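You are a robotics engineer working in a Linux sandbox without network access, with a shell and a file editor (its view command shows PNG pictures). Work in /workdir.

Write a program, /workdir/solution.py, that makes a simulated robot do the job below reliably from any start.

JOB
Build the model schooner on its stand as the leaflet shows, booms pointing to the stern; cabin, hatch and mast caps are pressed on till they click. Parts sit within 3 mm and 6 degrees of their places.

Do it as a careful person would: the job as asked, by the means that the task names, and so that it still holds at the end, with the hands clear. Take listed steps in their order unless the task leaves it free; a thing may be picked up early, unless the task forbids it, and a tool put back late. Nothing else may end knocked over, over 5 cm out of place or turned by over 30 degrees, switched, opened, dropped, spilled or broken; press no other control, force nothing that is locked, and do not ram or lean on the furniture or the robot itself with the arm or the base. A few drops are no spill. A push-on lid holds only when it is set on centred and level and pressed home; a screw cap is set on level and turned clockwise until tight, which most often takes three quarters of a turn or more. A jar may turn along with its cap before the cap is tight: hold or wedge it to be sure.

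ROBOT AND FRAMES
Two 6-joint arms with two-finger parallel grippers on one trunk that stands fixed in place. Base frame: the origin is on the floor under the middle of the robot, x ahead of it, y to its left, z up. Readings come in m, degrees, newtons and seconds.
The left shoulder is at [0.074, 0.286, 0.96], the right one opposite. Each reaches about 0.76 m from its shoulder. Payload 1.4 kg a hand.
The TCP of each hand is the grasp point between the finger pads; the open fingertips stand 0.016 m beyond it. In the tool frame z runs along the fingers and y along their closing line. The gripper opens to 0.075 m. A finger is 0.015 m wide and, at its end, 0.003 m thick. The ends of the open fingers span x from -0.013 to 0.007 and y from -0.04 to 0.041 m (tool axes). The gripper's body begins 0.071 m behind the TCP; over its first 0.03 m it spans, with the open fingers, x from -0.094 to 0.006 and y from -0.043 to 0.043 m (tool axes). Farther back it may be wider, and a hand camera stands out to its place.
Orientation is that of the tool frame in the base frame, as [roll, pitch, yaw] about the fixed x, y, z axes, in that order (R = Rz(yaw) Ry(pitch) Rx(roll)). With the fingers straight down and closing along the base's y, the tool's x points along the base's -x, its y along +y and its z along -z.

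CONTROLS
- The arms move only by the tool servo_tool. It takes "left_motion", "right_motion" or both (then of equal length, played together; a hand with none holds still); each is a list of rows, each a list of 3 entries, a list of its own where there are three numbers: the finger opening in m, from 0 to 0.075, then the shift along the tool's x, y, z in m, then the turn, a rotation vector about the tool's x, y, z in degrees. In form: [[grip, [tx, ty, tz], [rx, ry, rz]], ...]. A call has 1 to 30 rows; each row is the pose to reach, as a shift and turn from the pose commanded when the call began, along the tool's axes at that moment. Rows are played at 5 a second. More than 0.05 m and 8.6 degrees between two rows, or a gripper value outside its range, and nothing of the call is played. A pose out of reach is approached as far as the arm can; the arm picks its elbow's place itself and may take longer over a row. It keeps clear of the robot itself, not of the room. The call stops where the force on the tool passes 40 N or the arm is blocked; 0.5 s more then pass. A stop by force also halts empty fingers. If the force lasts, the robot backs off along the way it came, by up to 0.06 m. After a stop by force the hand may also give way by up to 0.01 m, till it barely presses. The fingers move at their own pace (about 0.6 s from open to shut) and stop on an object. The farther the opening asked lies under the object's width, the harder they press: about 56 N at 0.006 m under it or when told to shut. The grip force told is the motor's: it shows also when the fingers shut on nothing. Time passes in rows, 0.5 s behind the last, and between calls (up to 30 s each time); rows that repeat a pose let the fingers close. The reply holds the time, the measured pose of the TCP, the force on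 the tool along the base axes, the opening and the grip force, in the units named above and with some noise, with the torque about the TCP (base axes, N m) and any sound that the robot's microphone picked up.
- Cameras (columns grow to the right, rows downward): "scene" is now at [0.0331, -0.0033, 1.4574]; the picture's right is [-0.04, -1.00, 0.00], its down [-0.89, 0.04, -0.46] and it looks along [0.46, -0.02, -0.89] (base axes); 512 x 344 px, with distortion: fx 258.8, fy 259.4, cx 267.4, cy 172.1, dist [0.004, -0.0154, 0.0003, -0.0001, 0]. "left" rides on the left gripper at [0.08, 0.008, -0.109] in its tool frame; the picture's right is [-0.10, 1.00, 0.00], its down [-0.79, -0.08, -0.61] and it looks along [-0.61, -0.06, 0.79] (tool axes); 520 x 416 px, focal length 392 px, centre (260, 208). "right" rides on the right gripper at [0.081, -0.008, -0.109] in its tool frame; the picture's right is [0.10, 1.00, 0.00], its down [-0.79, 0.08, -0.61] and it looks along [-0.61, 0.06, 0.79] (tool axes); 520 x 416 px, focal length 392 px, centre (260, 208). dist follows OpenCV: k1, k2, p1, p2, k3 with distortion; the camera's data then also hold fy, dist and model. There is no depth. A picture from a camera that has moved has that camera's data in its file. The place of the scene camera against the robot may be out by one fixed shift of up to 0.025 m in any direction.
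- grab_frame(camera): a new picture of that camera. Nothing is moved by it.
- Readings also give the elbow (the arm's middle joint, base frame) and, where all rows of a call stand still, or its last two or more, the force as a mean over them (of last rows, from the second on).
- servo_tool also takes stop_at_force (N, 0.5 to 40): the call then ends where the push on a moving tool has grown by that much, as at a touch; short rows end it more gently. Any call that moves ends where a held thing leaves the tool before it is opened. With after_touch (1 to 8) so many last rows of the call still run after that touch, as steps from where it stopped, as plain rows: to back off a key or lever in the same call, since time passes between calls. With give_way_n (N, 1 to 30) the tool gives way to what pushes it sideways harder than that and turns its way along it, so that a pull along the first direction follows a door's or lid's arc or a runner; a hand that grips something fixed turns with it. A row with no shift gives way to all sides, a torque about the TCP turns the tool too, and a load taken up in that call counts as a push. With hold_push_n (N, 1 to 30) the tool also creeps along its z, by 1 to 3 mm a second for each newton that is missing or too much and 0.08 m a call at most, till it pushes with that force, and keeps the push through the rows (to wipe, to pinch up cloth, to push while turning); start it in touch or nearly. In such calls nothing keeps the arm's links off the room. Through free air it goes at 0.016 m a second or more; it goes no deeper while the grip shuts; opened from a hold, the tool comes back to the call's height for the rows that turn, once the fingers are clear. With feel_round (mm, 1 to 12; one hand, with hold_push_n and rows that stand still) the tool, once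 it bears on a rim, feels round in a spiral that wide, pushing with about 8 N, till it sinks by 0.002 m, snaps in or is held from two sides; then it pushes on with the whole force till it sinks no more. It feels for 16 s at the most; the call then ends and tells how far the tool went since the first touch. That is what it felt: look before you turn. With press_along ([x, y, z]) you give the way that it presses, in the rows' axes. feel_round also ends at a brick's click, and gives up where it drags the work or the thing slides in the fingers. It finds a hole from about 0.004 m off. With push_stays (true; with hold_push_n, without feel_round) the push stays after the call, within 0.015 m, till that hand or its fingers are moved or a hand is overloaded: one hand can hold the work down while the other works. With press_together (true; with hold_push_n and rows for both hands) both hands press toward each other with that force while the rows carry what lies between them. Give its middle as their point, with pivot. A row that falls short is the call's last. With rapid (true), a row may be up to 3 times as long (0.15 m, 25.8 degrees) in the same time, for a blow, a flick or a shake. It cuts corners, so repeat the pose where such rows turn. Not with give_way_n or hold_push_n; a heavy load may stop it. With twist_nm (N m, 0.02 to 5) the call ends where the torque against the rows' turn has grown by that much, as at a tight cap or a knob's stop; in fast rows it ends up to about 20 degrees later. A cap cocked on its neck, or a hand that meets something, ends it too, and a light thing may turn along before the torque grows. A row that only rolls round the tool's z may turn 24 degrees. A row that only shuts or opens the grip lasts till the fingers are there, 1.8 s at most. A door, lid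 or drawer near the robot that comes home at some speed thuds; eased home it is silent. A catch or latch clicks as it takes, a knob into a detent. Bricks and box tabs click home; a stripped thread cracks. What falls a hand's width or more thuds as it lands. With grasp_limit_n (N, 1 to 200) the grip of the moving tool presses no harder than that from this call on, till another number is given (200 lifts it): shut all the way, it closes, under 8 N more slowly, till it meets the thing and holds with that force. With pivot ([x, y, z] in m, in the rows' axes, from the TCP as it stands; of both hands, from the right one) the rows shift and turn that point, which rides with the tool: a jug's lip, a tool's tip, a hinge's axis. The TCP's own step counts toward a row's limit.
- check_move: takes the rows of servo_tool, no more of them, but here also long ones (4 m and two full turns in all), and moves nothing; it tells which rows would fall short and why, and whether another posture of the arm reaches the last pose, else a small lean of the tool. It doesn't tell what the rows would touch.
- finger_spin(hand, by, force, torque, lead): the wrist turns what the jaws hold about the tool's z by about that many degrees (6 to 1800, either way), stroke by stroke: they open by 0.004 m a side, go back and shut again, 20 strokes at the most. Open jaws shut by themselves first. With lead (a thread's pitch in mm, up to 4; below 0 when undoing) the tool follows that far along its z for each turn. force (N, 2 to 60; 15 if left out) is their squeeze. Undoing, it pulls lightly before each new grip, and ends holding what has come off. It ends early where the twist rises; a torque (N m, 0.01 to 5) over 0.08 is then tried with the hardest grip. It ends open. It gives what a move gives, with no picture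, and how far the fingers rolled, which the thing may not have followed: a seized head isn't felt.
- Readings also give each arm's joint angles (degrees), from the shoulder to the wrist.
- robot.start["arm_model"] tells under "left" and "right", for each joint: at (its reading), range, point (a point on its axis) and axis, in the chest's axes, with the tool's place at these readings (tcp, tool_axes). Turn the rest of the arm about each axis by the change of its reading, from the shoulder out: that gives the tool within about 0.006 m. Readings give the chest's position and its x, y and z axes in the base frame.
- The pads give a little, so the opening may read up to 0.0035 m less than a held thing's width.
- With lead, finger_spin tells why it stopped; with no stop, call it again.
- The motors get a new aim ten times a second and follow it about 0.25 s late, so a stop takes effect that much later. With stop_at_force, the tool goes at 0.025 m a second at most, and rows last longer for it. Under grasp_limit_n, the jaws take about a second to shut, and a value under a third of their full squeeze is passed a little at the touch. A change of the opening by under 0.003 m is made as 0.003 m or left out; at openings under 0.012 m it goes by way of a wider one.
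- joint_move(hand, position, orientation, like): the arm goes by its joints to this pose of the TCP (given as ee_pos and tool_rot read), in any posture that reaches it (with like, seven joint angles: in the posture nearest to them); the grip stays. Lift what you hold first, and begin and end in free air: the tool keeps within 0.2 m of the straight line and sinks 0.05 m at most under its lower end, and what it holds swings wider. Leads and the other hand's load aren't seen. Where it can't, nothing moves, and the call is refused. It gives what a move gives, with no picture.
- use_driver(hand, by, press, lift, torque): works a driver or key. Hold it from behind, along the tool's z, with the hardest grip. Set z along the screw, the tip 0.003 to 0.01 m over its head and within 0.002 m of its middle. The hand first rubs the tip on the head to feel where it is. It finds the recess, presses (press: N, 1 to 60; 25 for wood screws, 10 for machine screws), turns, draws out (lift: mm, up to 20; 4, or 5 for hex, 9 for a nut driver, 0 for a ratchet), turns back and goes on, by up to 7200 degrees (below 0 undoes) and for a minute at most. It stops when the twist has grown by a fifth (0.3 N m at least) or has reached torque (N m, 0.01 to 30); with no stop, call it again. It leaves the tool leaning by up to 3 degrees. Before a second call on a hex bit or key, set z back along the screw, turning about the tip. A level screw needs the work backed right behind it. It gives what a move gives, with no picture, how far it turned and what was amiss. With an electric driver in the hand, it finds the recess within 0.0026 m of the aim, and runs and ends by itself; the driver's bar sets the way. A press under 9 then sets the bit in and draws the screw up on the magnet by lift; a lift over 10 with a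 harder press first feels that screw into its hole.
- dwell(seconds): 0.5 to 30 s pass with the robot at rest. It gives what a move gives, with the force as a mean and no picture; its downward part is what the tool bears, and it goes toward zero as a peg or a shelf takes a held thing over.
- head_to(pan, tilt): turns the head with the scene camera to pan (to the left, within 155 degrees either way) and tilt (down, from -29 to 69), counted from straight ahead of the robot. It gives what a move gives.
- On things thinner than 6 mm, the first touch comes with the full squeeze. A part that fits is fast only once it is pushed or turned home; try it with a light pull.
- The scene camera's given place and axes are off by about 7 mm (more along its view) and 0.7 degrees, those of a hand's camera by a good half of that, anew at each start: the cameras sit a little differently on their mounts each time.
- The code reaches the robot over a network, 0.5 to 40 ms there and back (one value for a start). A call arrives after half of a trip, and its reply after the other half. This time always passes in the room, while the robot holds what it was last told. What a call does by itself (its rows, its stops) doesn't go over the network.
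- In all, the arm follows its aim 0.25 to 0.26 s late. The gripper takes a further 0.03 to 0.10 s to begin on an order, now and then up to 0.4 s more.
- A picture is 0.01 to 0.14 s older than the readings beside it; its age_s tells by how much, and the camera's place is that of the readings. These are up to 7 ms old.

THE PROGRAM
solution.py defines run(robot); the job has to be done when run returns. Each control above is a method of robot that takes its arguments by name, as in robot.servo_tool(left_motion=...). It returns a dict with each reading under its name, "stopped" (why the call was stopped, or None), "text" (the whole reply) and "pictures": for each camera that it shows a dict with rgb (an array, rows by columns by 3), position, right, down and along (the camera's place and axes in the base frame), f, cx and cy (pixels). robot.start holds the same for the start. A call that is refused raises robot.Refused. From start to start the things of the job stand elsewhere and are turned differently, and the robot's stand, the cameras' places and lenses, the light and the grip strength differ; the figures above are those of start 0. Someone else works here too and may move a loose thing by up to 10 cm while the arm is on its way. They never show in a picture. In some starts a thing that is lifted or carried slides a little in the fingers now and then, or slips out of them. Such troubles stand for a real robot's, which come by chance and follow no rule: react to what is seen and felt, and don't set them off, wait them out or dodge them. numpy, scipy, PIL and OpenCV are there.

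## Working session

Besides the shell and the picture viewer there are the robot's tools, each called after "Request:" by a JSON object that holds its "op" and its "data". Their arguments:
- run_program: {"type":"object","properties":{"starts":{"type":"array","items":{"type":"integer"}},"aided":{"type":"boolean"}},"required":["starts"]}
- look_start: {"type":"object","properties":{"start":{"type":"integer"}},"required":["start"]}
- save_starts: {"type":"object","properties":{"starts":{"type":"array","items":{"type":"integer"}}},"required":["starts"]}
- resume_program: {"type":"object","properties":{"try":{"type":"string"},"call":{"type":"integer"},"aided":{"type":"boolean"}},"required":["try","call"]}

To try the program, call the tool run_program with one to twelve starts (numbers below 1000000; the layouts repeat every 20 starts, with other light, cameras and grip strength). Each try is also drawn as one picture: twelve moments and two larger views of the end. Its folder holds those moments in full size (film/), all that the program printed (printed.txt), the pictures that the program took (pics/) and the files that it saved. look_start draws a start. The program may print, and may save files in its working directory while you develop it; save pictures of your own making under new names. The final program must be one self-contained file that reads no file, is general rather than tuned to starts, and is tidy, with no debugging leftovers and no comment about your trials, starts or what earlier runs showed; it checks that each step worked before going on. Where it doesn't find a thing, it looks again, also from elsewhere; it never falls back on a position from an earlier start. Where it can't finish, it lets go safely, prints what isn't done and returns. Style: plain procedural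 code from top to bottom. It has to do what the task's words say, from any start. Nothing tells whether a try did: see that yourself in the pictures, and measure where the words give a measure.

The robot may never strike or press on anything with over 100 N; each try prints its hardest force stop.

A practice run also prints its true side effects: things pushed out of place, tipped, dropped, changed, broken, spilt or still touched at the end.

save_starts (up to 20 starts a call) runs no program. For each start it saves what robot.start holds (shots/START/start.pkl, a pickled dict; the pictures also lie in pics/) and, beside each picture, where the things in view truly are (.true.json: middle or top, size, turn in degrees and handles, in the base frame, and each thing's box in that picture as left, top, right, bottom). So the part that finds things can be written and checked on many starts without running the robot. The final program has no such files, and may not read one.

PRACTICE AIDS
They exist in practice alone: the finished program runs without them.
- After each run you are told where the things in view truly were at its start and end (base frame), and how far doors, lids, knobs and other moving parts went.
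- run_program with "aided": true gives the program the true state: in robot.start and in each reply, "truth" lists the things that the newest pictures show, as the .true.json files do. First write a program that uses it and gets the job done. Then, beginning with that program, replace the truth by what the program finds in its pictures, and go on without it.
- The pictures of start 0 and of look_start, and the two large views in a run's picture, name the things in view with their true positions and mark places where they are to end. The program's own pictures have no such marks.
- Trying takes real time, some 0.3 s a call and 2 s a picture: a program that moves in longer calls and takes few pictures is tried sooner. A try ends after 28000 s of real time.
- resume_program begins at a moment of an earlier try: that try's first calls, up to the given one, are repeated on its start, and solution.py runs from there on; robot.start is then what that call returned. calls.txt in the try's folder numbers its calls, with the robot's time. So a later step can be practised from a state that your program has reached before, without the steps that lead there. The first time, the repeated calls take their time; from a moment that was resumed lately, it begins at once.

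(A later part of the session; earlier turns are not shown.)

```bash
cd /workdir; cat src/e_world.py src/f_motion.py
```

```text
# ---------------------------------------------------------------- what is known: one Kalman filter over all poses

world = Record()
ARM_ERRORS = np.array([[1.5, 1.5, 1.5, 4, 2.5, 2.5],  # joint offsets in degrees
                       [0.01, 0.05, 0.1, 0.8, 1.5, 2],  # flex in degrees per newton metre
                       [0.12, 0.05, 0.05, 0.1, 0.1, 0.12],  # backlash
                       [0.1, 0.1, 0.1, 0.15, 0.15, 0.15]]) * DEG  # a rest that drifts with the posture


def add_node(name, local, doubt, parent=None, **more):
    """A pose that rides on its parent's; the filter holds its error as a nudge along the parent's axes."""
    slots = len(world.covariance) + np.arange(len(doubt))
    world.covariance = block_diag(world.covariance, doubt)
    world.nodes.append(Record(name=name, local=local, parent=parent, slots=slots, effect=np.eye(6), **more))
    return world.nodes[-1]


def pose_of(node):
    return np.eye(4) if node is None else pose_of(node.parent) @ node.local


def slopes_of(node, point):
    """How the filter's unknowns nudge the node about this point, along the base axes."""
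    slopes = np.zeros((6, len(world.covariance)))
    while node is not None:
        above = pose_of(node.parent)
        slopes[:, node.slots] = lever(point - carry(above, node.local[:3, 3])) @ both(above[:3, :3]) @ node.effect
        node = node.parent
    return slopes


def doubt_between(node, reference, point):
    slopes = slopes_of(node, point) - slopes_of(reference, point)
    return slopes @ world.covariance @ slopes.T


def learn(node, reference, information, pull):
    """Takes in a measurement of the node against the reference: its information and its pull on the node."""
    point = pose_of(node)[:3, 3]
    slopes = slopes_of(node, point) - slopes_of(reference, point)
    shared = world.covariance @ slopes.T
    gain = shared @ np.linalg.inv(np.eye(6) + information @ slopes @ shared)
    change = gain @ pull
    world.covariance -= gain @ information @ shared.T
    world.covariance = (world.covariance + world.covariance.T) / 2
    for each in world.nodes:
        if each.name in HANDS:
            each.errors += change[each.slots].reshape(4, 6)
            update_arm(each)
        else:
            each.local = nudged(each.local, change[each.slots])


def attach(node, parent):
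    """From now on the node rides on this parent."""
    pose, above = pose_of(node), pose_of(parent)
    change = np.eye(len(world.covariance))
    change[node.slots] = both(above[:3, :3].T) @ (slopes_of(node, pose[:3, 3]) - slopes_of(parent, pose[:3, 3]))
    world.covariance = change @ world.covariance @ change.T
    node.parent, node.local = parent, inverse(above) @ pose


def loosen(node, doubt, about=None):
    """Allows for an unknown nudge of the node, given along the axes and about the origin of a pose."""
    about = pose_of(node) if about is None else about
    into = both(pose_of(node.parent)[:3, :3].T) @ lever(pose_of(node)[:3, 3] - about[:3, 3]) @ both(about[:3, :3])
    world.covariance[np.ix_(node.slots, node.slots)] += into @ doubt @ into.T


def reset(node, parent, local, doubt):
    world.covariance[node.slots, :] = world.covariance[:, node.slots] = 0
    world.covariance[np.ix_(node.slots, node.slots)] = doubt
    node.parent, node.local = parent, local


def error_terms(arm, q):
    return np.array([np.ones(6), joint_effects(q)[1], arm.slack, np.ones(6)])


def update_arm(arm):
    """The true joint angles and tool pose that follow from the arm's reading."""
    arm.q = arm.reading + (arm.errors * arm.terms).sum(0)
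    arm.local = link_poses(np.eye(4), arm.q)[6]


def note_reading(arm, tool):
    reading = joints_for(SHOULDERS[arm.name], tool)
    moved, arm.reading = reading - arm.reading, reading
    arm.slack = np.clip(arm.slack + moved / (0.15 * DEG), -1, 1)
    kept, drift = np.exp(-norm(moved) / (30 * DEG)), arm.slots[18:]
    arm.errors[3] *= kept
    world.covariance[drift, :] *= kept
    world.covariance[:, drift] *= kept
    world.covariance[drift, drift] += (1 - kept ** 2) * ARM_ERRORS[3] ** 2
    arm.terms = error_terms(arm, reading)
    update_arm(arm)
    arm.effect = np.tile(joint_effects(arm.q)[0], 4) * arm.terms.ravel()


def read_tool(reply, hand):
    return frame(reply[hand + "_ee_pos"], Rotation.from_euler("xyz", reply[hand + "_tool_rot"], degrees=True).as_matrix())


def note_reply(reply):
    for hand, arm in world.arms.items():
        note_reading(arm, read_tool(reply, hand))
        arm.width = reply[hand + "_width"]
    return reply


def begin(robot):
    vars(world).update(robot=robot, covariance=np.zeros((0, 0)), nodes=[], things=[], arms={}, fixtures=[PLATFORM],
                       random=np.random.default_rng(1))
    for hand in HANDS:
        tool = read_tool(robot.start, hand)
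        base = add_node("shoulder", shifted(SHOULDERS[hand], (-0.013, 0, 0.004)), spread(14, 0.15))
        arm = add_node(hand, np.eye(4), np.diag(ARM_ERRORS.ravel() ** 2), base, errors=np.zeros((4, 6)), slack=np.zeros(6),
                       reading=joints_for(SHOULDERS[hand], tool), command=tool, opening=OPEN, load=None,
                       synced=False, forward=np.ones(6, bool), leads=np.outer((1, -1), FRICTION))
        arm.errors[0, 3] = -4 * DEG
        arm.camera = add_node("camera", camera_mount(hand), spread((3, 3, 4), 0.4), arm,
                              given=inverse(tool) @ make_view(robot.start["pictures"][hand]).pose)
        world.arms[hand] = arm
    note_reply(robot.start)


def arm_bodies(arm, q=None, opening=None):
    """An arm's bodies as (shape, pose) pairs: fingers, palm, motor, links and camera."""
    poses = link_poses(arm.parent.local, arm.q if q is None else q)
    return (gripper(poses[6], arm.width if opening is None else opening) + [(MOTOR, poses[6])]
            + [(shape, poses[link]) for link, shape in LINKS.items()] + [(CAMERA_STALK[arm.name], poses[6])])


def placed(things):
    return [(thing.shape, pose_of(thing)) for thing in things]


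# ---------------------------------------------------------------- looking

FIT_NOISE = spread(0.08, 0.06)


def aim_view(view, without=()):
    """Gives the view its present pose and all that may block its sight."""
    view.pose = pose_of(view.camera)
    view.blockers = placed(thing for thing in world.things if thing not in without)
    for arm in world.arms.values():
        view.blockers += arm_bodies(arm)[:3] if view.camera is arm.camera else arm_bodies(arm)
    return view


def take_picture(arm):
    view = make_view(world.robot.grab_frame(camera=arm.name)["pictures"][arm.name])
    note_reading(arm, view.pose @ inverse(arm.camera.given))
    view.camera = arm.camera
    return aim_view(view)


def take_in(fit, node, reference):
    """Lets the filter learn from a fit of the node's shape in a picture of the reference camera."""
    damping = np.linalg.inv(np.eye(6) + fit.information @ FIT_NOISE)
    pull = fit.pull + fit.information @ step_between(pose_of(node), fit.pose)
    learn(node, reference, damping @ fit.information, damping @ pull)


def slid(view, pose, shape, pixels):
    """The pose shifted by that many pixels in the picture."""
    distance = (carry(pose, shape.centre) - view.pose[:3, 3]) @ view.pose[:3, 2]
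    return shifted(pose, view.pose[:3, :2] @ pixels * distance / view.focal)


def measure(view, thing):
    """Fits a thing where it is expected. Returns the fit, or None where too little of it is in sight."""
    aim_view(view, [thing])
    pose = pose_of(thing)
    edges = visible_edges(thing.shape, pose, view)
    if edges.weights.sum() < 12:
        return None
    doubt = doubt_between(thing, view.camera, pose[:3, 3]) + FIT_NOISE
    slopes = edge_slopes(view, pose, thing.shape.points[edges.index], edges.normals)
    reach = int(min(3 * np.sqrt((slopes @ doubt * slopes).sum(1).max()) + 2, 80))
    start = slid(view, pose, thing.shape, best_shift(view, [(thing.shape, pose)], reach)) if reach > 7 else pose
    fit = fit_shape(thing.shape, pose, view, doubt, (min(reach, 7), 3, 2) if reach > 3 else (3, 2), start)
    step = step_between(pose, fit.pose)
    fit.surprise = step @ np.linalg.solve(doubt, step)
    fit.good = fit.surprise < 40 and (fit.support > 0.4 if reach < 20 else fit.support > 0.5 and fit.support * fit.count > 40)
    if fit.good:
        take_in(fit, thing, view.camera)
    return fit


def snapshot():
    return world.covariance.copy(), [(node, node.local, vars(node).get("errors", np.zeros(0)).copy()) for node in world.nodes]


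def restore(saved):
    world.covariance = saved[0].copy()
    for node, local, errors in saved[1]:
        node.local = local
        if node.name in HANDS:
            node.errors = errors.copy()
            update_arm(node)


def measure_all(view):
    """Measures all things in sight, the plainest first. An unsure camera tries several to begin with and keeps the best outcome."""
    amounts = {thing: visible_edges(thing.shape, pose_of(thing), aim_view(view, [thing])).weights.sum() for thing in world.things}
    order = [thing for thing in sorted(amounts, key=amounts.get, reverse=True) if amounts[thing] >= 12]
    loose = [thing for thing in order if not rides_on(thing, view.camera.parent or view.camera)]
    unsure = loose and np.trace(doubt_between(loose[0], view.camera, pose_of(loose[0])[:3, 3])[:3, :3]) > 0.008 ** 2
    before = snapshot()
    best = (0.42 * sum(amounts[thing] for thing in loose) * bool(unsure), {}, before)
    for first in loose[:4] if unsure else order[:1]:
        restore(before)
        fits = {thing: measure(view, thing) for thing in sorted(order, key=lambda thing: thing is not first)}
        total = sum(fit.support * fit.count for fit in fits.values() if fit and fit.good)
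        best = max((total, fits, snapshot()), best, key=lambda outcome: outcome[0])
    restore(best[2])
    view.fits = best[1]
    return aim_view(view)


def look(arm):
    return measure_all(take_picture(arm))


def shows(view, thing):
    return bool(view.fits.get(thing) and view.fits[thing].good)


def calibrate_mount(arm, view):
    """Finds the camera's place on its hand from the outline of the open fingers."""
    tool = pose_of(arm)
    view.blockers = [(PALM, tool)]
    start = shifted(tool, view.pose[:3, :2] @ best_shift(view, [(OPEN_FINGERS, tool)], 30) * 0.14 / view.focal)
    fit = fit_shape(OPEN_FINGERS, tool, view, doubt_between(arm, arm.camera, tool[:3, 3]), (10, 6, 3, 2, 2), start)
    if fit.support > 0.4:
        take_in(fit, arm, arm.camera)
    return fit.support > 0.4


# ---------------------------------------------------------------- moving

RUN_UP = np.array([0.5, 0.7, 0.7, 0.9, 0.9, 0.9]) * DEG


def leeway(arm, q):
    """How far each joint is from its limit; the wrist also has to stay ahead of the shoulder."""
    reading, upper, lower = q - arm.errors[0], q[..., 1:2], q[..., 1:2] + q[..., 2:3]
    out = UPPER_ARM * np.sin(upper) + FOREARM[0] * np.cos(lower) + FOREARM[2] * np.sin(lower)
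    return np.where(out > 0.08, np.minimum(reading - LOWEST, HIGHEST - reading), -1)


def reach(arm, tool):
    """The joint angles for this pose of the tool, or None."""
    q = joints_for(arm.parent.local, tool)
    return q if leeway(arm, q).min() > 0 else None


def joints_or_trouble(arm, tool):
    q = reach(arm, tool)
    if q is None:
        raise Trouble("out of the %s arm's reach" % arm.name)
    return q


def tool_at(arm, q):
    return link_poses(arm.parent.local, q)[6]


def rides_on(node, other):
    return node is not None and (node is other or rides_on(node.parent, other))


def load_of(arm):
    return next((thing for thing in world.things if thing.parent is arm), None)


def other_arm(arm):
    return world.arms[OTHER[arm.name]]


def obstacles_for(arm, without=(), other_at=None):
    """All that this arm has to keep clear of, with the other arm where it is or in the given posture."""
    things = [thing for thing in world.things if not any(rides_on(thing, other) for other in (arm, *without))]
    return boxed([(placed(things), 0), (world.fixtures, 0.004), (arm_bodies(other_arm(arm), other_at), 0.025)])


def boxed(groups):
    """Obstacles from groups of bodies, each group with a distance to keep on top."""
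    bodies = [body for group, _ in groups for body in group]
    clouds = [carry(pose, shape.cloud) for shape, pose in bodies]
    return Record(bodies=bodies, clouds=clouds, pads=np.array([pad for group, pad in groups for _ in group]),
                  low=np.array([cloud.min(0) for cloud in clouds]), high=np.array([cloud.max(0) for cloud in clouds]))


def gap(bodies, obstacles, enough=0.05, floor=TABLE):
    """The least distance of these bodies from the table and the obstacles, up to what is enough."""
    least = enough
    for shape, pose in bodies:
        corners = carry(pose, shape.corners)
        low, high = corners.min(0), corners.max(0)
        least = min(least, low[2] - floor)
        apart = np.maximum(obstacles.low - high, low - obstacles.high).max(1) - obstacles.pads
        for k in np.flatnonzero(apart < least):
            if least < -3 * MM:
                return least
            (other, other_pose), cloud, pad = obstacles.bodies[k], obstacles.clouds[k], obstacles.pads[k]
            near = cloud[(np.maximum(low - cloud, cloud - high) < max(least, 0) + pad).all(1)]
            if len(near):
                least = min(least, clearance(shape, (near - pose[:3, 3]) @ pose[:3, :3]).min() - pad)
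            least = min(least, clearance(other, carry(inverse(other_pose) @ pose, shape.cloud)).min() - pad)
    return least


def moving_bodies(arm, q, opening=None):
    """The bodies of the arm and of its load at these joint angles."""
    bodies = arm_bodies(arm, q, opening)
    return bodies + [(thing.shape, bodies[2][1] @ thing.local) for thing in world.things if thing.parent is arm]


def find_way(arm, goal, opening):
    """Corner postures of a way to the goal that keeps clear of everything."""
    obstacles, start = obstacles_for(arm), arm.q

    def room(q):
        if q is not start and leeway(arm, q).min() < min(0, leeway(arm, start).min()):
            return -1
        return gap(moving_bodies(arm, q, max(opening, arm.width)), obstacles, floor=TABLE + 0.015)

    def span(a, b):
        return norm((a - b) * LEVERS)

    def clear(a, b, margin):
        done = 0.0
        while done < span(a, b):
            q = a + (b - a) * done / span(a, b) if done else a
            spare = room(q) - min(margin, *(first + 0.15 * span(q, end) for first, end in ends))
            if spare < 0:
                return False
            done += 0.6 * spare + 0.006
        return True

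    ends = [(room(end) - 2 * MM, end) for end in (start, goal)]
    for attempt in range(400):
        boldness = min(1, 0.15 + attempt / 60)
        corners = [end + boldness * (world.random.uniform() * (PARKED - end) * (0, 1, 1, 0.5, 0.5, 0)
                                     + world.random.normal(size=6) * 0.25 * boldness) for end in (start, goal)]
        corners = [[start, goal], [start, (corners[0] + corners[1]) / 2, goal], [start, *corners, goal]][attempt and 1 + attempt % 2]
        margin = 0.025 if attempt < 150 else 0.012
        if all(room(q) > margin for q in corners[1:-1]) and all(clear(a, b, margin) for a, b in zip(corners, corners[1:])):
            return corners
    log("no way", [round(first * 1000) for first, _ in ends], start / DEG, goal / DEG)  #D
    raise Trouble("no free way for the %s arm" % arm.name)


def send(arm, aims, **options):
    """Plays these poses, given as the robot reads them, as rows."""
    for first in range(0, len(aims), 30):
        rows = [inverse(arm.command) @ aim for aim in aims[first:first + 30]]
        rows = [[arm.opening, row[:3, 3].tolist(), (turn_of(row[:3, :3]) / DEG).tolist()] for row in rows]
        reply = note_reply(world.robot.servo_tool(**{arm.name + "_motion": rows}, **options))
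        arm.command = aims[first:first + 30][-1]
        if reply["stopped"] or "hold_push_n" in options:
            arm.command, arm.synced = read_tool(reply, arm.name), False
            break
    return reply


def play(arm, path, **options):
    """Follows a path of true joint angles; the aim leads each joint by what its friction takes in that direction."""
    aims, last = [], arm.q
    for q in path:
        arm.forward = np.where(abs(q - last) > 0.02 * DEG, q > last, arm.forward)
        reading, last = q - (arm.errors * error_terms(arm, q)).sum(0), q
        aims.append(link_poses(SHOULDERS[arm.name], reading + np.where(arm.forward, *arm.leads))[6])
    reply = send(arm, aims, **options)
    if reply["stopped"]:
        raise Trouble("the %s arm was stopped: %s" % (arm.name, reply["stopped"]))
    return reply


def note_leads(arm):
    """Learns from a slow move through free air how far the aim has to lead each joint."""
    leads = np.clip(joints_for(SHOULDERS[arm.name], arm.command) - arm.reading, -2.5 * DEG, 2.5 * DEG)
    arm.leads = np.where([arm.forward, ~arm.forward], leads, arm.leads)


def sync(arm):
    """Makes the robot's commanded pose known again, by a move of the joints to where the arm is."""
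    aim = link_poses(SHOULDERS[arm.name], np.clip(arm.reading, LOWEST, HIGHEST))[6]
    angles = Rotation.from_matrix(aim[:3, :3]).as_euler("xyz", degrees=True)
    note_reply(world.robot.joint_move(hand=arm.name, position=aim[:3, 3].tolist(), orientation=angles.tolist()))
    arm.command, arm.synced = aim, True


def travel(arm, goal):
    """Goes to a posture by a free way; the other arm is parked if it is in the way."""
    if not arm.synced:
        sync(arm)
    other = boxed([(arm_bodies(other_arm(arm)), 0.025)])
    if goal is not PARKED and not load_of(other_arm(arm)):
        if min(gap(moving_bodies(arm, q), other, floor=0) for q in np.linspace(goal, arm.q, 5)[:-1]) < 0.02:
            park(other_arm(arm))
    corners, path = find_way(arm, goal, arm.opening), []
    for a, b in zip(corners, corners[1:]):
        tools = [tool_at(arm, q) for q in np.linspace(a, b, 6)]
        steps = [step_between(one, two) for one, two in zip(tools, tools[1:])]
        count = math.ceil(5 * max(max(norm(step[:3]) / 0.035, norm(step[3:]) / (6 * DEG)) for step in steps) + 1e-6)
        path += [*np.linspace(a, b, count + 1)[1:], b]
    arm.leads = (arm.leads + np.outer((1, -1), FRICTION)) / 2
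    play(arm, path)
    if norm((arm.q - goal) * LEVERS) > 0.025:
        arm.synced = False
        raise Trouble("the %s arm didn't get where it was sent" % arm.name)


def park(arm):
    if abs(arm.q - PARKED).max() > 5 * DEG:
        travel(arm, PARKED)


def glide(arm, goal, pace=0.01, free=True):
    """Moves the tool straight to the goal, by that far a row; free means that it touches nothing."""
    start = pose_of(arm)
    step = step_between(start, goal)
    count = math.ceil(max(norm(step[:3]) / pace, norm(step[3:]) / (4 * DEG), 1))
    play(arm, [joints_or_trouble(arm, nudged(start, step * min(1, k / count))) for k in range(1, count + 2)])
    if free:
        note_leads(arm)


def run_in(arm, goal, back):
    """Comes to the goal from a little way back, so that each joint always runs in from the same side."""
    q = joints_or_trouble(arm, goal)
    run = joints_for(arm.parent.local, shifted(goal, back)) - q
    run = np.maximum(abs(run), RUN_UP) * np.where(run > -0.02 * DEG, 1, -1)
    run *= min(1, *((leeway(arm, q) + 3 * DEG) / abs(run)), 5 * DEG / abs(run).max())
    play(arm, [q + run * share for share in (0.7, 1, 1, 0.6, 0.3, 0.1, 0, 0)])
    note_leads(arm)


def set_opening(arm, opening):
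    arm.opening = opening
    return send(arm, [arm.command] * 2)


def view_postures(arm, target, distance, count, tilt=45):
    """Postures in which the camera looks past the fingertips at the target, from about that distance."""
    mount = arm.camera.local
    for _ in range(count):
        yaw, pitch, roll, far, up, side = world.random.uniform(-1, 1, 6)
        axes = turn(Z * yaw * np.pi) @ turn(Y * (pitch + 0.3) * -tilt * DEG) @ turn(X * roll * tilt * 0.7 * DEG) @ DOWN
        sight = mount[:3, :3] @ unit((0.12 * side, -0.2 + 0.1 * up, 1))
        q = reach(arm, frame(target - axes @ (mount[:3, 3] + sight * distance * (1 + 0.12 * far)), axes))
        if q is not None:
            yield q


def view_from(arm, q, without=()):
    """What the arm's camera would have before it in this posture."""
    blockers = placed(thing for thing in world.things if not rides_on(thing, arm) and thing not in without)
    own = moving_bodies(arm, q)
    return Record(pose=own[2][1] @ arm.camera.local, focal=392, centre=np.array([260, 208]), size=np.array([520, 416]),
                  blockers=blockers + own[:3] + own[8:] + arm_bodies(other_arm(arm)))




def best_view(arm, thing, target, distance, earlier=(), avoid=()):
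    """A free posture from which the thing shows well, in another direction than from the earlier places, or None."""
    pose, scored = pose_of(thing), []
    for q in itertools.islice(view_postures(arm, target, distance, 2000, 65), 120):
        view = view_from(arm, q, [thing])
        sight = view.pose[:3, 3] - target
        edges = visible_edges(thing.shape, pose, view)
        near = np.exp(-np.linalg.norm(carry(pose, thing.shape.points[edges.index]) - target, axis=1) / 0.06)
        fresh = min([1] + [0.1 + norm(np.cross(unit(sight), unit(place - target))) for place in earlier])
        scored.append((edges.weights @ near * fresh / norm(sight) / (1 + 0.15 * norm((q - arm.q) * LEVERS)), len(scored), q))
    obstacles, more = obstacles_for(arm), boxed([([PLATFORM, *avoid], 0.02)])
    for score, _, q in sorted(scored, reverse=True):
        bodies = moving_bodies(arm, q, OPEN)
        if score > 0 and leeway(arm, q).min() > 3 * DEG and min(gap(bodies, obstacles), gap(bodies, more)) > 0.018:
            return q
    return None
```

```bash
cd /workdir; cat src/g_find.py src/h_plan.py
```

```text
# ---------------------------------------------------------------- finding things

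BIG = ("leaflet", "tray", "stand", *PLANKS)
AREA = np.array([(0.14, -0.72), (0.96, 0.72)])


def level_view(view, pitch):
    """The view as if it looked straight down, with that much of the table to a pixel."""
    eye = view.pose[:3, 3]
    level = Record(pose=frame(eye, np.diag([1, -1, -1])), focal=(eye[2] - TABLE) / pitch, blockers=view.blockers,
                   centre=np.array([eye[0] - AREA[0, 0], AREA[1, 1] - eye[1]]) / pitch, size=(np.ptp(AREA, axis=0) / pitch).astype(int))
    places = on_level(level, np.dstack(np.meshgrid(*map(np.arange, level.size))), TABLE)
    pixels = project(view, places)
    level.image = pixels_at(view.image, pixels)
    level.shown = ((pixels > 0) & (pixels < view.size)).all(2)
    return level


def ground_at(view, pixel, height):
    """The place on the table, or on a flat top, under what shows in this pixel from that height over it."""
    for thing in sorted(world.things, key=lambda thing: -pose_of(thing)[2, 3]):
        if thing.name in (*PLANKS, "tray", "stand"):
            pose = pose_of(thing)
            top = carry(pose, thing.shape.solids[0].points)[:, 2].max()
            place = on_level(view, pixel, top + height) - Z * height
            if clearance(thing.shape, carry(inverse(pose), [place - Z * MM]))[0] < 0:
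                return place
    return on_level(view, pixel, TABLE + height) - Z * height


def unexplained(view):
    """Which pixels show neither the robot nor a known thing that stands out from the table."""
    free = view.shown.astype(np.uint8)
    for shape, pose in view.blockers:
        for solid in shape.solids:
            points = carry(pose, solid.points)
            if solid.colour != "pale wood" and points[:, 2].max() < view.pose[2, 3] - 0.02:
                cv2.fillConvexPoly(free, cv2.convexHull(project(view, points).round().astype(np.int32)), 0)
    return cv2.erode(free, np.ones((3, 3)))


def rated(name, pose, view, doubt, reaches=(3, 2, 2)):
    """A fit of a thing near this pose, with a score for its edges and its colours."""
    fit = fit_shape(SHAPES[name], pose, view, doubt, reaches)
    fit.name, fit.tint = name, tint(SHAPES[name], fit.pose, view)
    fit.score = fit.support * fit.count / (fit.count + 4) + 0.4 * fit.tint
    return fit


def likely_poses(level, name, pixel, reach, rests, keep=4):
    """The resting poses near a pixel of a level view whose edges and colours go best with it."""
    shape, found = SHAPES[name], []
    squares = windows(level.edges, reach)
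    colours = {colour: windows(share, reach) for colour, share in level.shares.items()}
    pitch = (level.pose[2, 3] - TABLE) / level.focal
    for rest in rests:
        upright = abs(rest[2, 2]) > 0.999
        count = 1 if name in ROUND and upright else int(np.clip(2.2 * shape.radius / pitch, 24, 90))
        place = on_level(level, pixel, TABLE) if name in BIG else ground_at(level, pixel, np.ptp(shape.solids[0].points @ rest[2]) * 0.7)
        for yaw in np.arange(count) * 2 * np.pi / count:
            pose = resting(name, turn(Z * yaw) @ rest, place)
            edges = visible_edges(shape, pose, level)
            pixels, names = (values[::1 + len(values) // 60] for values in visible_skin(shape, pose, level))
            if len(pixels):
                u, v = pixels.round().astype(int).T
                scores = edge_scores(squares, edges) / (edges.weights.sum() + 4) + 0.3 / len(u) * sum(
                    colours[colour][v[names == colour], u[names == colour]].sum((0, 1)) for colour in set(names))
                found.append((scores.max(), len(found), slid(level, pose, shape, peak_of(scores) - reach)))
    return [pose for _, _, pose in sorted(found, reverse=True)[:keep]]


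def outline_heat(level, name, shares):
    """For each pixel of a level view, how well a big thing standing there goes with it when turned best."""
    shape, pitch = SHAPES[name], (level.pose[2, 3] - TABLE) / level.focal
    half = int(1.6 * shape.radius / pitch) + 2
    field = np.pad(np.dstack([level.edges, shares]), ((half, half), (half, half), (0, 0)))
    bare = Record(**vars(level) | dict(blockers=[], centre=level.centre + 1000, size=level.size + 2000))
    place = on_level(level, np.argwhere(level.shown).mean(0)[::-1], TABLE)
    heat = 0
    for yaw in np.arange(90) * 4 * DEG:
        pose, kernel = resting(name, turn(Z * yaw), place), np.zeros((2 * half + 1, 2 * half + 1, 4), np.float32)
        edges, skin = visible_edges(shape, pose, bare), visible_skin(shape, pose, bare)[0]
        (u, v), (x, y) = (np.clip(p - project(bare, place) + half + 0.5, 0, 2 * half).astype(int).T for p in (edges.pixels, skin))
        a, b = edges.normals.T
        np.add.at(kernel[..., :3], (v, u), ([a * a - 0.3, 2 * a * b, b * b - 0.3] * edges.weights).T / edges.weights.sum())
        np.add.at(kernel[..., 3], (y, x), 0.2 / len(skin))
        heat = np.maximum(heat, cv2.matchTemplate(field, kernel, cv2.TM_CCORR))
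    return heat


def sightings(view, name, near=None, within=0.15, rests=None, most=3):
    """Fits of all that looks like a thing of this name in the view, the best first."""
    shape = SHAPES[name]
    pitch = max(1.1 * (view.pose[2, 3] - TABLE) / view.focal, shape.radius / 45, 0.6 * MM)
    level = level_view(view, pitch)
    free = unexplained(level)
    level.edges = edge_field(level.image, 1.2) * level.shown[..., None]
    level.shares = {solid.colour: colour_share(level.image, solid.colour) * level.shown for solid in shape.solids}
    shares = free * np.max([level.shares[solid.colour] for solid in shape.solids[:2 if name == "cabin" else 1]], 0)
    if name in BIG:
        heat, reach = outline_heat(level, name, shares), 5
    else:
        width = np.sort(np.ptp(shape.corners, axis=0))[1] / pitch
        heat = cv2.GaussianBlur(shares, (0, 0), 0.35 * width) - 0.8 * cv2.GaussianBlur(shares, (0, 0), 1.5 * width)
        reach = int(0.6 * shape.radius / pitch) + 3
    if near is not None:
        heat *= cv2.circle(np.zeros_like(heat), project(level, near).astype(int), int(within / pitch), 1, -1)
    fits = []
    for _ in range(most):
        pixel = peak_of(heat)
        if heat.max() < 0.1:
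            break
        for pose in likely_poses(level, name, pixel, reach, rests or rests_of(name)):
            fits.append(rated(name, pose, view, doubt_of_resting(view, pose)))
        cv2.circle(heat, pixel, int(min(0.7 * shape.radius, 0.03) / pitch) + 3, 0, -1)
    return sorted(fits, key=lambda fit: -fit.score)


def doubt_of_resting(view, pose):
    return spread((3, 3, 1), (0.5, 0.5, 6)) + doubt_between(None, view.camera, pose[:3, 3])


# ---------------------------------------------------------------- planning grips and the stations on a part's way

def plank_grips(name):
    """Planks are gripped across their top edges, best near the middle."""
    (_, (stern, length, beam), thickness, _, _) = PLANKS[name]
    return [(Y, beam * width, (stern + along * length, 0, thickness - 0.5), (span * length, 0, 0), cost)
            for along, span, width, cost in ((0.46, 0.13, 1, 0), (0.22, 0.06, 0.97, 1.5), (0.68, 0.05, 0.96, 1.5), (0.08, 0.06, 0.85, 3))]


def sleeve_grips():
    return [(turn(Z * angle * DEG) @ Y, 13.7, (0, 0, 42), (0, 0, 34), abs(angle) / 40) for angle in (0, -25, 25, -45, 45)]


GRIPS = {name: plank_grips(name) for name in PLANKS} | {  # closing axis, width, middle and half sizes of the gripped patch, cost
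    "stand": [(turn(Z * angle * DEG) @ Y, 5.5, (0, 0, 65), (0, 0, 38), abs(angle) / 100) for angle in range(-75, 91, 15)],
    "cabin": [(Y, 33.5, (0, 0, 10), (10, 0, 7.8), 0), (X, 37.8, (0, 0, 10), (0, 10, 7.8), 0.1), (Z, 17.8, (0, 0, 8.9), (15, 14, 0), 0.3)],
    "hatch": [(Y, 31.3, (0, 0, 7), (9, 0, 5.8), 0), (X, 27.5, (0, 0, 7), (0, 9, 5.8), 0), (Z, 12.8, (0, 0, 6.4), (12, 13, 0), 0.3)],
    "bowsprit": [(Y, 10.1, (0, 0, 5), (12, 0, 5), 0), (Y, 9.5, (34, 0, 5), (18, 0, 5), 1), (Z, 9.9, (31, 0, 5), (24, 3, 0), 0.5),
                 (X, 68, (22, 0, 5), (0, 3, 5), 1.5)],
    "cask": [(Y, 13.7, (0, 0, 8.5), (0, 0, 5), 0)],
    "helm": [(Y, 10.8, (0, 0, 8), (5.4, 0, 8), 0), (X, 14, (-1.6, 0, 9), (0, 5, 7), 0.6)],
    "mast": [(Y, 7.5, (0, 0, 85), (0, 0, 40), 0)],
    "jib": [(Y, 10.8, (0, 0, 13), (5.4, 0, 12), 0), (X, 10.8, (0, 0, 12), (0, 5.4, 11), 0.2), (Y, 2.2, (-4, 0, 52), (20, 0, 18), 0.5)],
    "small gaff": sleeve_grips(), "large gaff": sleeve_grips(),
    "cap": [(Y, 14.6, (0, 0, 6), (0, 0, 5.5), 0)],
}
GRIP_SETS = {}
FINGER_CORNERS = np.unique(FINGERS[1].corners, axis=0)
ROOMY, SLACK, HOVER, TRANSFER = 0.005, 0.008, 0.015, 3.0


def spins_of(name):
    """The turns about its own axis that leave a part looking the same."""
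    count = 24 if name in ROUND else 2 if name in ("cabin", "hatch") else 1
    return np.array([frame(axes=turn(Z * 2 * np.pi * k / count)) for k in range(count)])


def grip_family(shape, axis, width, middle, halves, count):
    """Tool poses that pinch this patch and keep clear of the rest of the part, with how much they touch and where."""
    random = np.random.default_rng(2)
    patch = box(*(np.linspace(m - h, m + h, min(int(1.4 * h), 30) + 1) for m, h in zip(middle, halves))) * MM
    along = Rotation.from_rotvec(np.outer(random.uniform(0, 2 * np.pi, count), axis)).apply(unit(np.cross(axis, (3, 5, 8))))
    across = np.outer(random.choice((-1, 1), count), axis)
    poses = np.tile(np.eye(4), (count, 1, 1))
    poses[:, :3, :3] = np.stack([np.cross(across, along), across, along], -1)
    on_pad = np.column_stack([random.uniform(-5, 6, count), np.zeros(count), 15.5 - 13 * random.random(count) ** 1.5]) * MM
    poses[:, :3, 3] = random.choice(patch, count) - (poses[:, :3, :3] @ on_pad[..., None])[..., 0]
    x, _, z = np.moveaxis((patch - poses[:, None, :3, 3]) @ poses[:, :3, :3], -1, 0) / MM
    touch = np.clip([(16 - z) / 4, (z + 11) / 4, (7 - x) / 2, (x + 5 + 0.3 * (16 - z)) / 2], 0, 1).prod(0) + 1e-9
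    points = (shape.cloud[::2] - poses[:, None, :3, 3]) @ poses[:, :3, :3]
    free = np.array([clearance(PALM, each).min() > MM for each in points])
    points[..., 1] = abs(points[..., 1]) - (width + 3) * MM / 2
    free &= [clearance(FINGERS[1], each[each[:, 1] > -MM]).min(initial=1) >= MM for each in points]
    shares = touch.sum(1) / np.percentile(touch.sum(1), 80)
    keep = free & (shares > 0.15)
    return poses[keep], shares[keep], (touch @ patch / touch.sum(1, keepdims=True))[keep]


def grips_of(name):
    """Many poses of the tool on a part, each with its width, the lines that the pads align, and a cost."""
    if name not in GRIP_SETS:
        shape, rows = SHAPES[name], []
        for axis, width, middle, halves, cost in GRIPS[name]:
            count = int((2000 if name in ROUND else 7000) / len(GRIPS[name]) ** 0.6)
            for pose, share, contact in zip(*grip_family(shape, axis, width, middle, halves, count)):
                off_centre = norm(np.cross(contact - shape.centre * (name in PLANKS, 0, 1), axis))
                rows.append((pose, width * MM, np.array(halves) > 0, cost + 3 * max(0, 1 - share) ** 2 + off_centre / 0.08))
        GRIP_SETS[name] = Record(**dict(zip(("poses", "widths", "lines", "costs"), map(np.array, zip(*rows)))))
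    return GRIP_SETS[name]


def station(local, parent=None, depth=0.0, cost=0.0, final=False):
    """A place for a part: on a flat top, or that deep in or on something."""
    return Record(local=local, parent=parent, depth=depth, cost=cost, final=final)


def strain(arm, tools):
    """A cost for coming near the joints' limits."""
    spare = leeway(arm, joints_for(arm.parent.local, tools))
    return np.where(spare.min(-1) > DEG, (np.maximum(0, 1 - spare / (20 * DEG)) ** 2).sum(-1), np.inf)


def rough_costs(arm, tools, widths, depth, obstacles, least):
    """The cost of each tool pose from the arm's reach and from how near the hand's corners come to things."""
    costs = np.maximum(strain(arm, tools), strain(arm, tools + np.outer(np.eye(4)[2] * (depth + HOVER if depth else 0.004), np.eye(4)[3])))
    index = np.flatnonzero(np.isfinite(costs))
    finger = FINGER_CORNERS + Y * (widths[index, None, None] + SLACK) / 2
    body = np.tile(np.vstack([PALM.corners, CAMERA_STALK[arm.name].corners]), (len(index), 1, 1))
    points = np.hstack([finger, finger * (1, -1, 1), body]) @ tools[index, :3, :3].transpose(0, 2, 1) + tools[index, None, :3, 3]
    room = points[..., 2] - TABLE
    for (shape, pose), low, high in zip(obstacles.bodies, obstacles.low, obstacles.high):
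        if len(index) and (np.maximum(low - tools[0, :3, 3], tools[0, :3, 3] - high) < 0.2).all():
            near = ((points > low - ROOMY) & (points < high + ROOMY)).all(2) & (room.min(1, keepdims=True) > least)
            room[near] = np.minimum(room[near], clearance(shape, carry(inverse(pose), points[near])))
    tips, rest = room[:, :2 * len(FINGER_CORNERS)].min(1), room[:, 2 * len(FINGER_CORNERS):].min(1)
    costs[index] += np.where((tips > 1.6 * least) & (rest > 3 * least), 0.3 * (1 + tools[index, 2, 2]) + 2.5 * np.maximum(0, 1 - tips / 0.005) ** 2
                             + np.maximum(0, 1 - rest / 0.02) ** 2, np.inf)
    return costs


def room_at(arm, tool, opening, obstacles, enough=ROOMY):
    q = reach(arm, tool)
    return -1 if q is None else gap(arm_bodies(arm, q, opening), obstacles, enough, floor=0)


def examine(arm, shape, pose, tool, width, depth, obstacles, least=MM, slack=SLACK):
    """Whether a grip is free at a station: the least room that it has, and the way out for the empty hand."""
    itself, opening = boxed([([(shape, pose)], 0)]), min(OPEN, width + slack)
    room = room_at(arm, tool, opening, obstacles)
    for height in np.arange(depth + HOVER, 0, -0.03) if depth else ():
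        room = room if room < least else min(room, room_at(arm, shifted(tool, Z * height), width, obstacles))
    for way in (-tool[:3, 2], unit(Z - tool[:3, 2]), Z) if room >= least else ():
        rooms = [room]
        for length in np.arange(0.012, 0.13, 0.012):
            out = shifted(tool, way * length)
            own = room_at(arm, out, opening, itself, 0.012)
            rooms.append(room_at(arm, out, opening, obstacles) if own > least else -1)
            if rooms[-1] < least:
                break
            if length > 0.03 and own >= 0.012:
                return Record(room=min(rooms), out=way * length)
    return None


def cheapest_route(costs, stations, legs):
    """The cheapest chain of up to that many transfers from the first station to a final one."""
    values, tables = np.array([0 if each.final else np.inf for each in stations]), []
    for _ in range(legs):
        arrivals = costs + (values + [each.cost for each in stations])[:, None]
        arrivals[0] = np.inf
        totals = costs + arrivals.min(0) + TRANSFER
        tables.append((totals.argmin(1), arrivals))
        values = np.where([each.final for each in stations], 0, totals.min(1))
    route, here = [], 0
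    for choices, arrivals in tables[::-1]:
        if np.isfinite(values[0]) and not stations[here].final:
            route.append((here, choices[here], arrivals[:, choices[here]].argmin()))
            here = route[-1][2]
    return values[0], route


def plan_route(thing, stations, legs, worst=np.inf):
    """The first transfer of the best route over these stations, or None. Grips are checked only as they are chosen."""
    grips, spins, arms = grips_of(thing.name), spins_of(thing.name), list(world.arms.values())
    held = thing.parent in arms
    if held:
        own = dict(poses=inverse(thing.local), widths=thing.width, lines=grips.lines[0], costs=0)
        grips = Record(**{key: np.concatenate([[value], getattr(grips, key)[:None if legs > 1 else 0]]) for key, value in own.items()})
    count, checked = len(grips.poses), {}
    needed = np.where(held & (np.arange(count) == 0), 0, MM)
    obstacles = [obstacles_for(arm, [thing], PARKED) for arm in arms]
    poses = np.array([pose_of(each) @ spins for each in stations])
    costs = np.array([[np.hstack([rough_costs(arm, pose @ grips.poses, grips.widths, each.depth, around, MM * (not held)) + grips.costs / 2
                                  for arm, around in zip(arms, obstacles)]) for pose in spun] for spun, each in zip(poses, stations)])
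    if held:
        costs[0] = np.inf
        costs[0, 0, arms.index(thing.parent) * count] = 0
        checked[0, 0, arms.index(thing.parent) * count] = None
    least = costs.min(1)
    for _ in range(1500):
        value, route = cheapest_route(least, stations, legs)
        if not value < worst:
            return None
        keys = [(n, costs[n, :, column].argmin(), column) for start, column, end in route for n in (start, end)]
        if all(key in checked for key in keys):
            hand, index = divmod(keys[0][2], count)
            return Record(arm=arms[hand], grip=grips.poses[index], width=grips.widths[index], lines=grips.lines[index], value=value,
                          spins=[spins[key[1]] for key in keys[:2]], to=stations[route[0][2]], legs=len(route),
                          outs=[checked[key] and checked[key].out for key in keys[:2]])
        for n, spin, column in set(keys) - set(checked):
            hand, index = divmod(column, count)
            pose, grip = poses[n, spin], grips.poses[index]
            found = checked[n, spin, column] = examine(arms[hand], thing.shape, pose, pose @ grip, grips.widths[index],
                                                       stations[n].depth, obstacles[hand], needed[index])
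            costs[n, spin, column] += 0.6 * (1 - found.room / ROOMY) ** 2 if found else np.inf
            if not found:
                alike = abs((grips.poses - grip)[:, :3] * (1, 1, 1, 25)).max((1, 2)) < 0.17
                costs[n, spin, hand * count + np.flatnonzero(alike)] += 0.15
            least[n] = costs[n].min(0)
    return None


HULL = make_shape([(np.vstack([box((-134, 100), (-42, 42), (0, 100)), box((168,), (-3, 3), (0, 100))]), "black")], step=6)


def named(name):
    return [thing for thing in world.things if thing.name == name]


def is_loose(thing):
    return thing.name not in ("tray", "leaflet") and not any(thing is part for part in world.fitted.values())


def apart(one, two, enough):
    """The distance between two (shape, pose) pairs, up to what is enough."""
    return gap([one], boxed([([two], 0)]), enough, floor=0)


def in_the_yard(name, pose, site):
    """Whether a thing lying there is in the way of the ship, or too near it to be picked up."""
    margin = 0.014 if name in PLANKS else 0.04
    return apart((SHAPES[name], pose), (SHAPES["stand"] if name in ("keel", "red plank") else HULL, site), margin) < margin


def free_stations(thing, count, final=False):
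    """Places on the table and on the tray, clear of other things, where the part can be put down."""
    tray, shape, found = named("tray")[0], thing.shape, []
    others = [other for other in world.things if other is not thing and other is not tray]
    obstacles, tray_body = boxed([(placed(others), 0), (world.fixtures, 0.03)]), placed([tray])[0]
    pits = carry(tray_body[1], np.array([(*hole[:2], 0) for hole in TRAY_HOLES + [(-65, -70)] + [seat[1] for seat in TRAY_SEATS]]) * MM)
    rests = [rest for rest in rests_of(thing.name) if thing.name != "cask" or rest[2, 2] < 0.9]
    for _ in range(40 * count):
        x, y, yaw = world.random.uniform((0.2, -0.55, 0), (0.56, 0.5, 2 * np.pi))
        pose = resting(thing.name, turn(Z * yaw) @ rests[len(found) % len(rests)], np.array([x, y, TABLE]))
        points = carry(pose, shape.cloud)
        if (points[:, :2] @ world.table[:, :2].T + world.table[:, 2]).max() > 0 or in_the_yard(thing.name, pose, world.site):
            continue
        if clearance(tray.shape, carry(inverse(tray_body[1]), points * (1, 1, 0) + Z * (TABLE + 0.012))).max() < -0.008:
            pose = shifted(pose, Z * (TRAY_TOP - TABLE))
            room = np.linalg.norm(points[:, None, :2] - pits[:, :2], axis=2).min() + 0.008
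        else:
            room = apart((shape, pose), tray_body, 0.05)
        room = min(room, gap([(shape, pose)], obstacles, 0.05, floor=0))
        if room > (0.016 if thing.name in PLANKS else 0.025):
            found.append(station(pose, cost=max(0, 1 - room / 0.05) * 2, final=final))
            if len(found) == count:
                break
    return found


def seat_stations(seat):
    """The seat, and for a part that can sit there turned wrongly, those ways as stations on its way."""
    name, base, place, depth, _ = SEATS[seat]
    turns = (0, 90, 180, 270) if name in ("helm", "bowsprit", "jib") else (0, -50, 50) if "gaff" in name else (0,)
    stations = [station(frame(np.array(place) * MM, turn(Z * angle * DEG)), world.fitted[base], depth * MM, 1.5 * (angle != 0), angle == 0)
                for angle in turns]
    around = boxed([(placed(part for key, part in world.fitted.items() if key not in (base, seat)), 0)])
    return [each for each in stations if each.final or gap([(SHAPES[name], shifted(pose_of(each), Z * 0.003))], around, 0.003) >= 0.003]


def route_to(thing, stations):
    """The first transfer toward a final one of these stations: straight there if that is easy, else by way of others."""
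    start = [station(pose_of(thing), depth=thing.depth)]
    direct = plan_route(thing, start + [each for each in stations if each.final], 1)
    if direct and direct.value < 2.2 * TRANSFER:
        return direct
    for count in (24, 80):
        roundabout = plan_route(thing, start + stations + free_stations(thing, count), 3, direct.value - 1 if direct else np.inf)
        if roundabout or direct:
            return roundabout or direct
```

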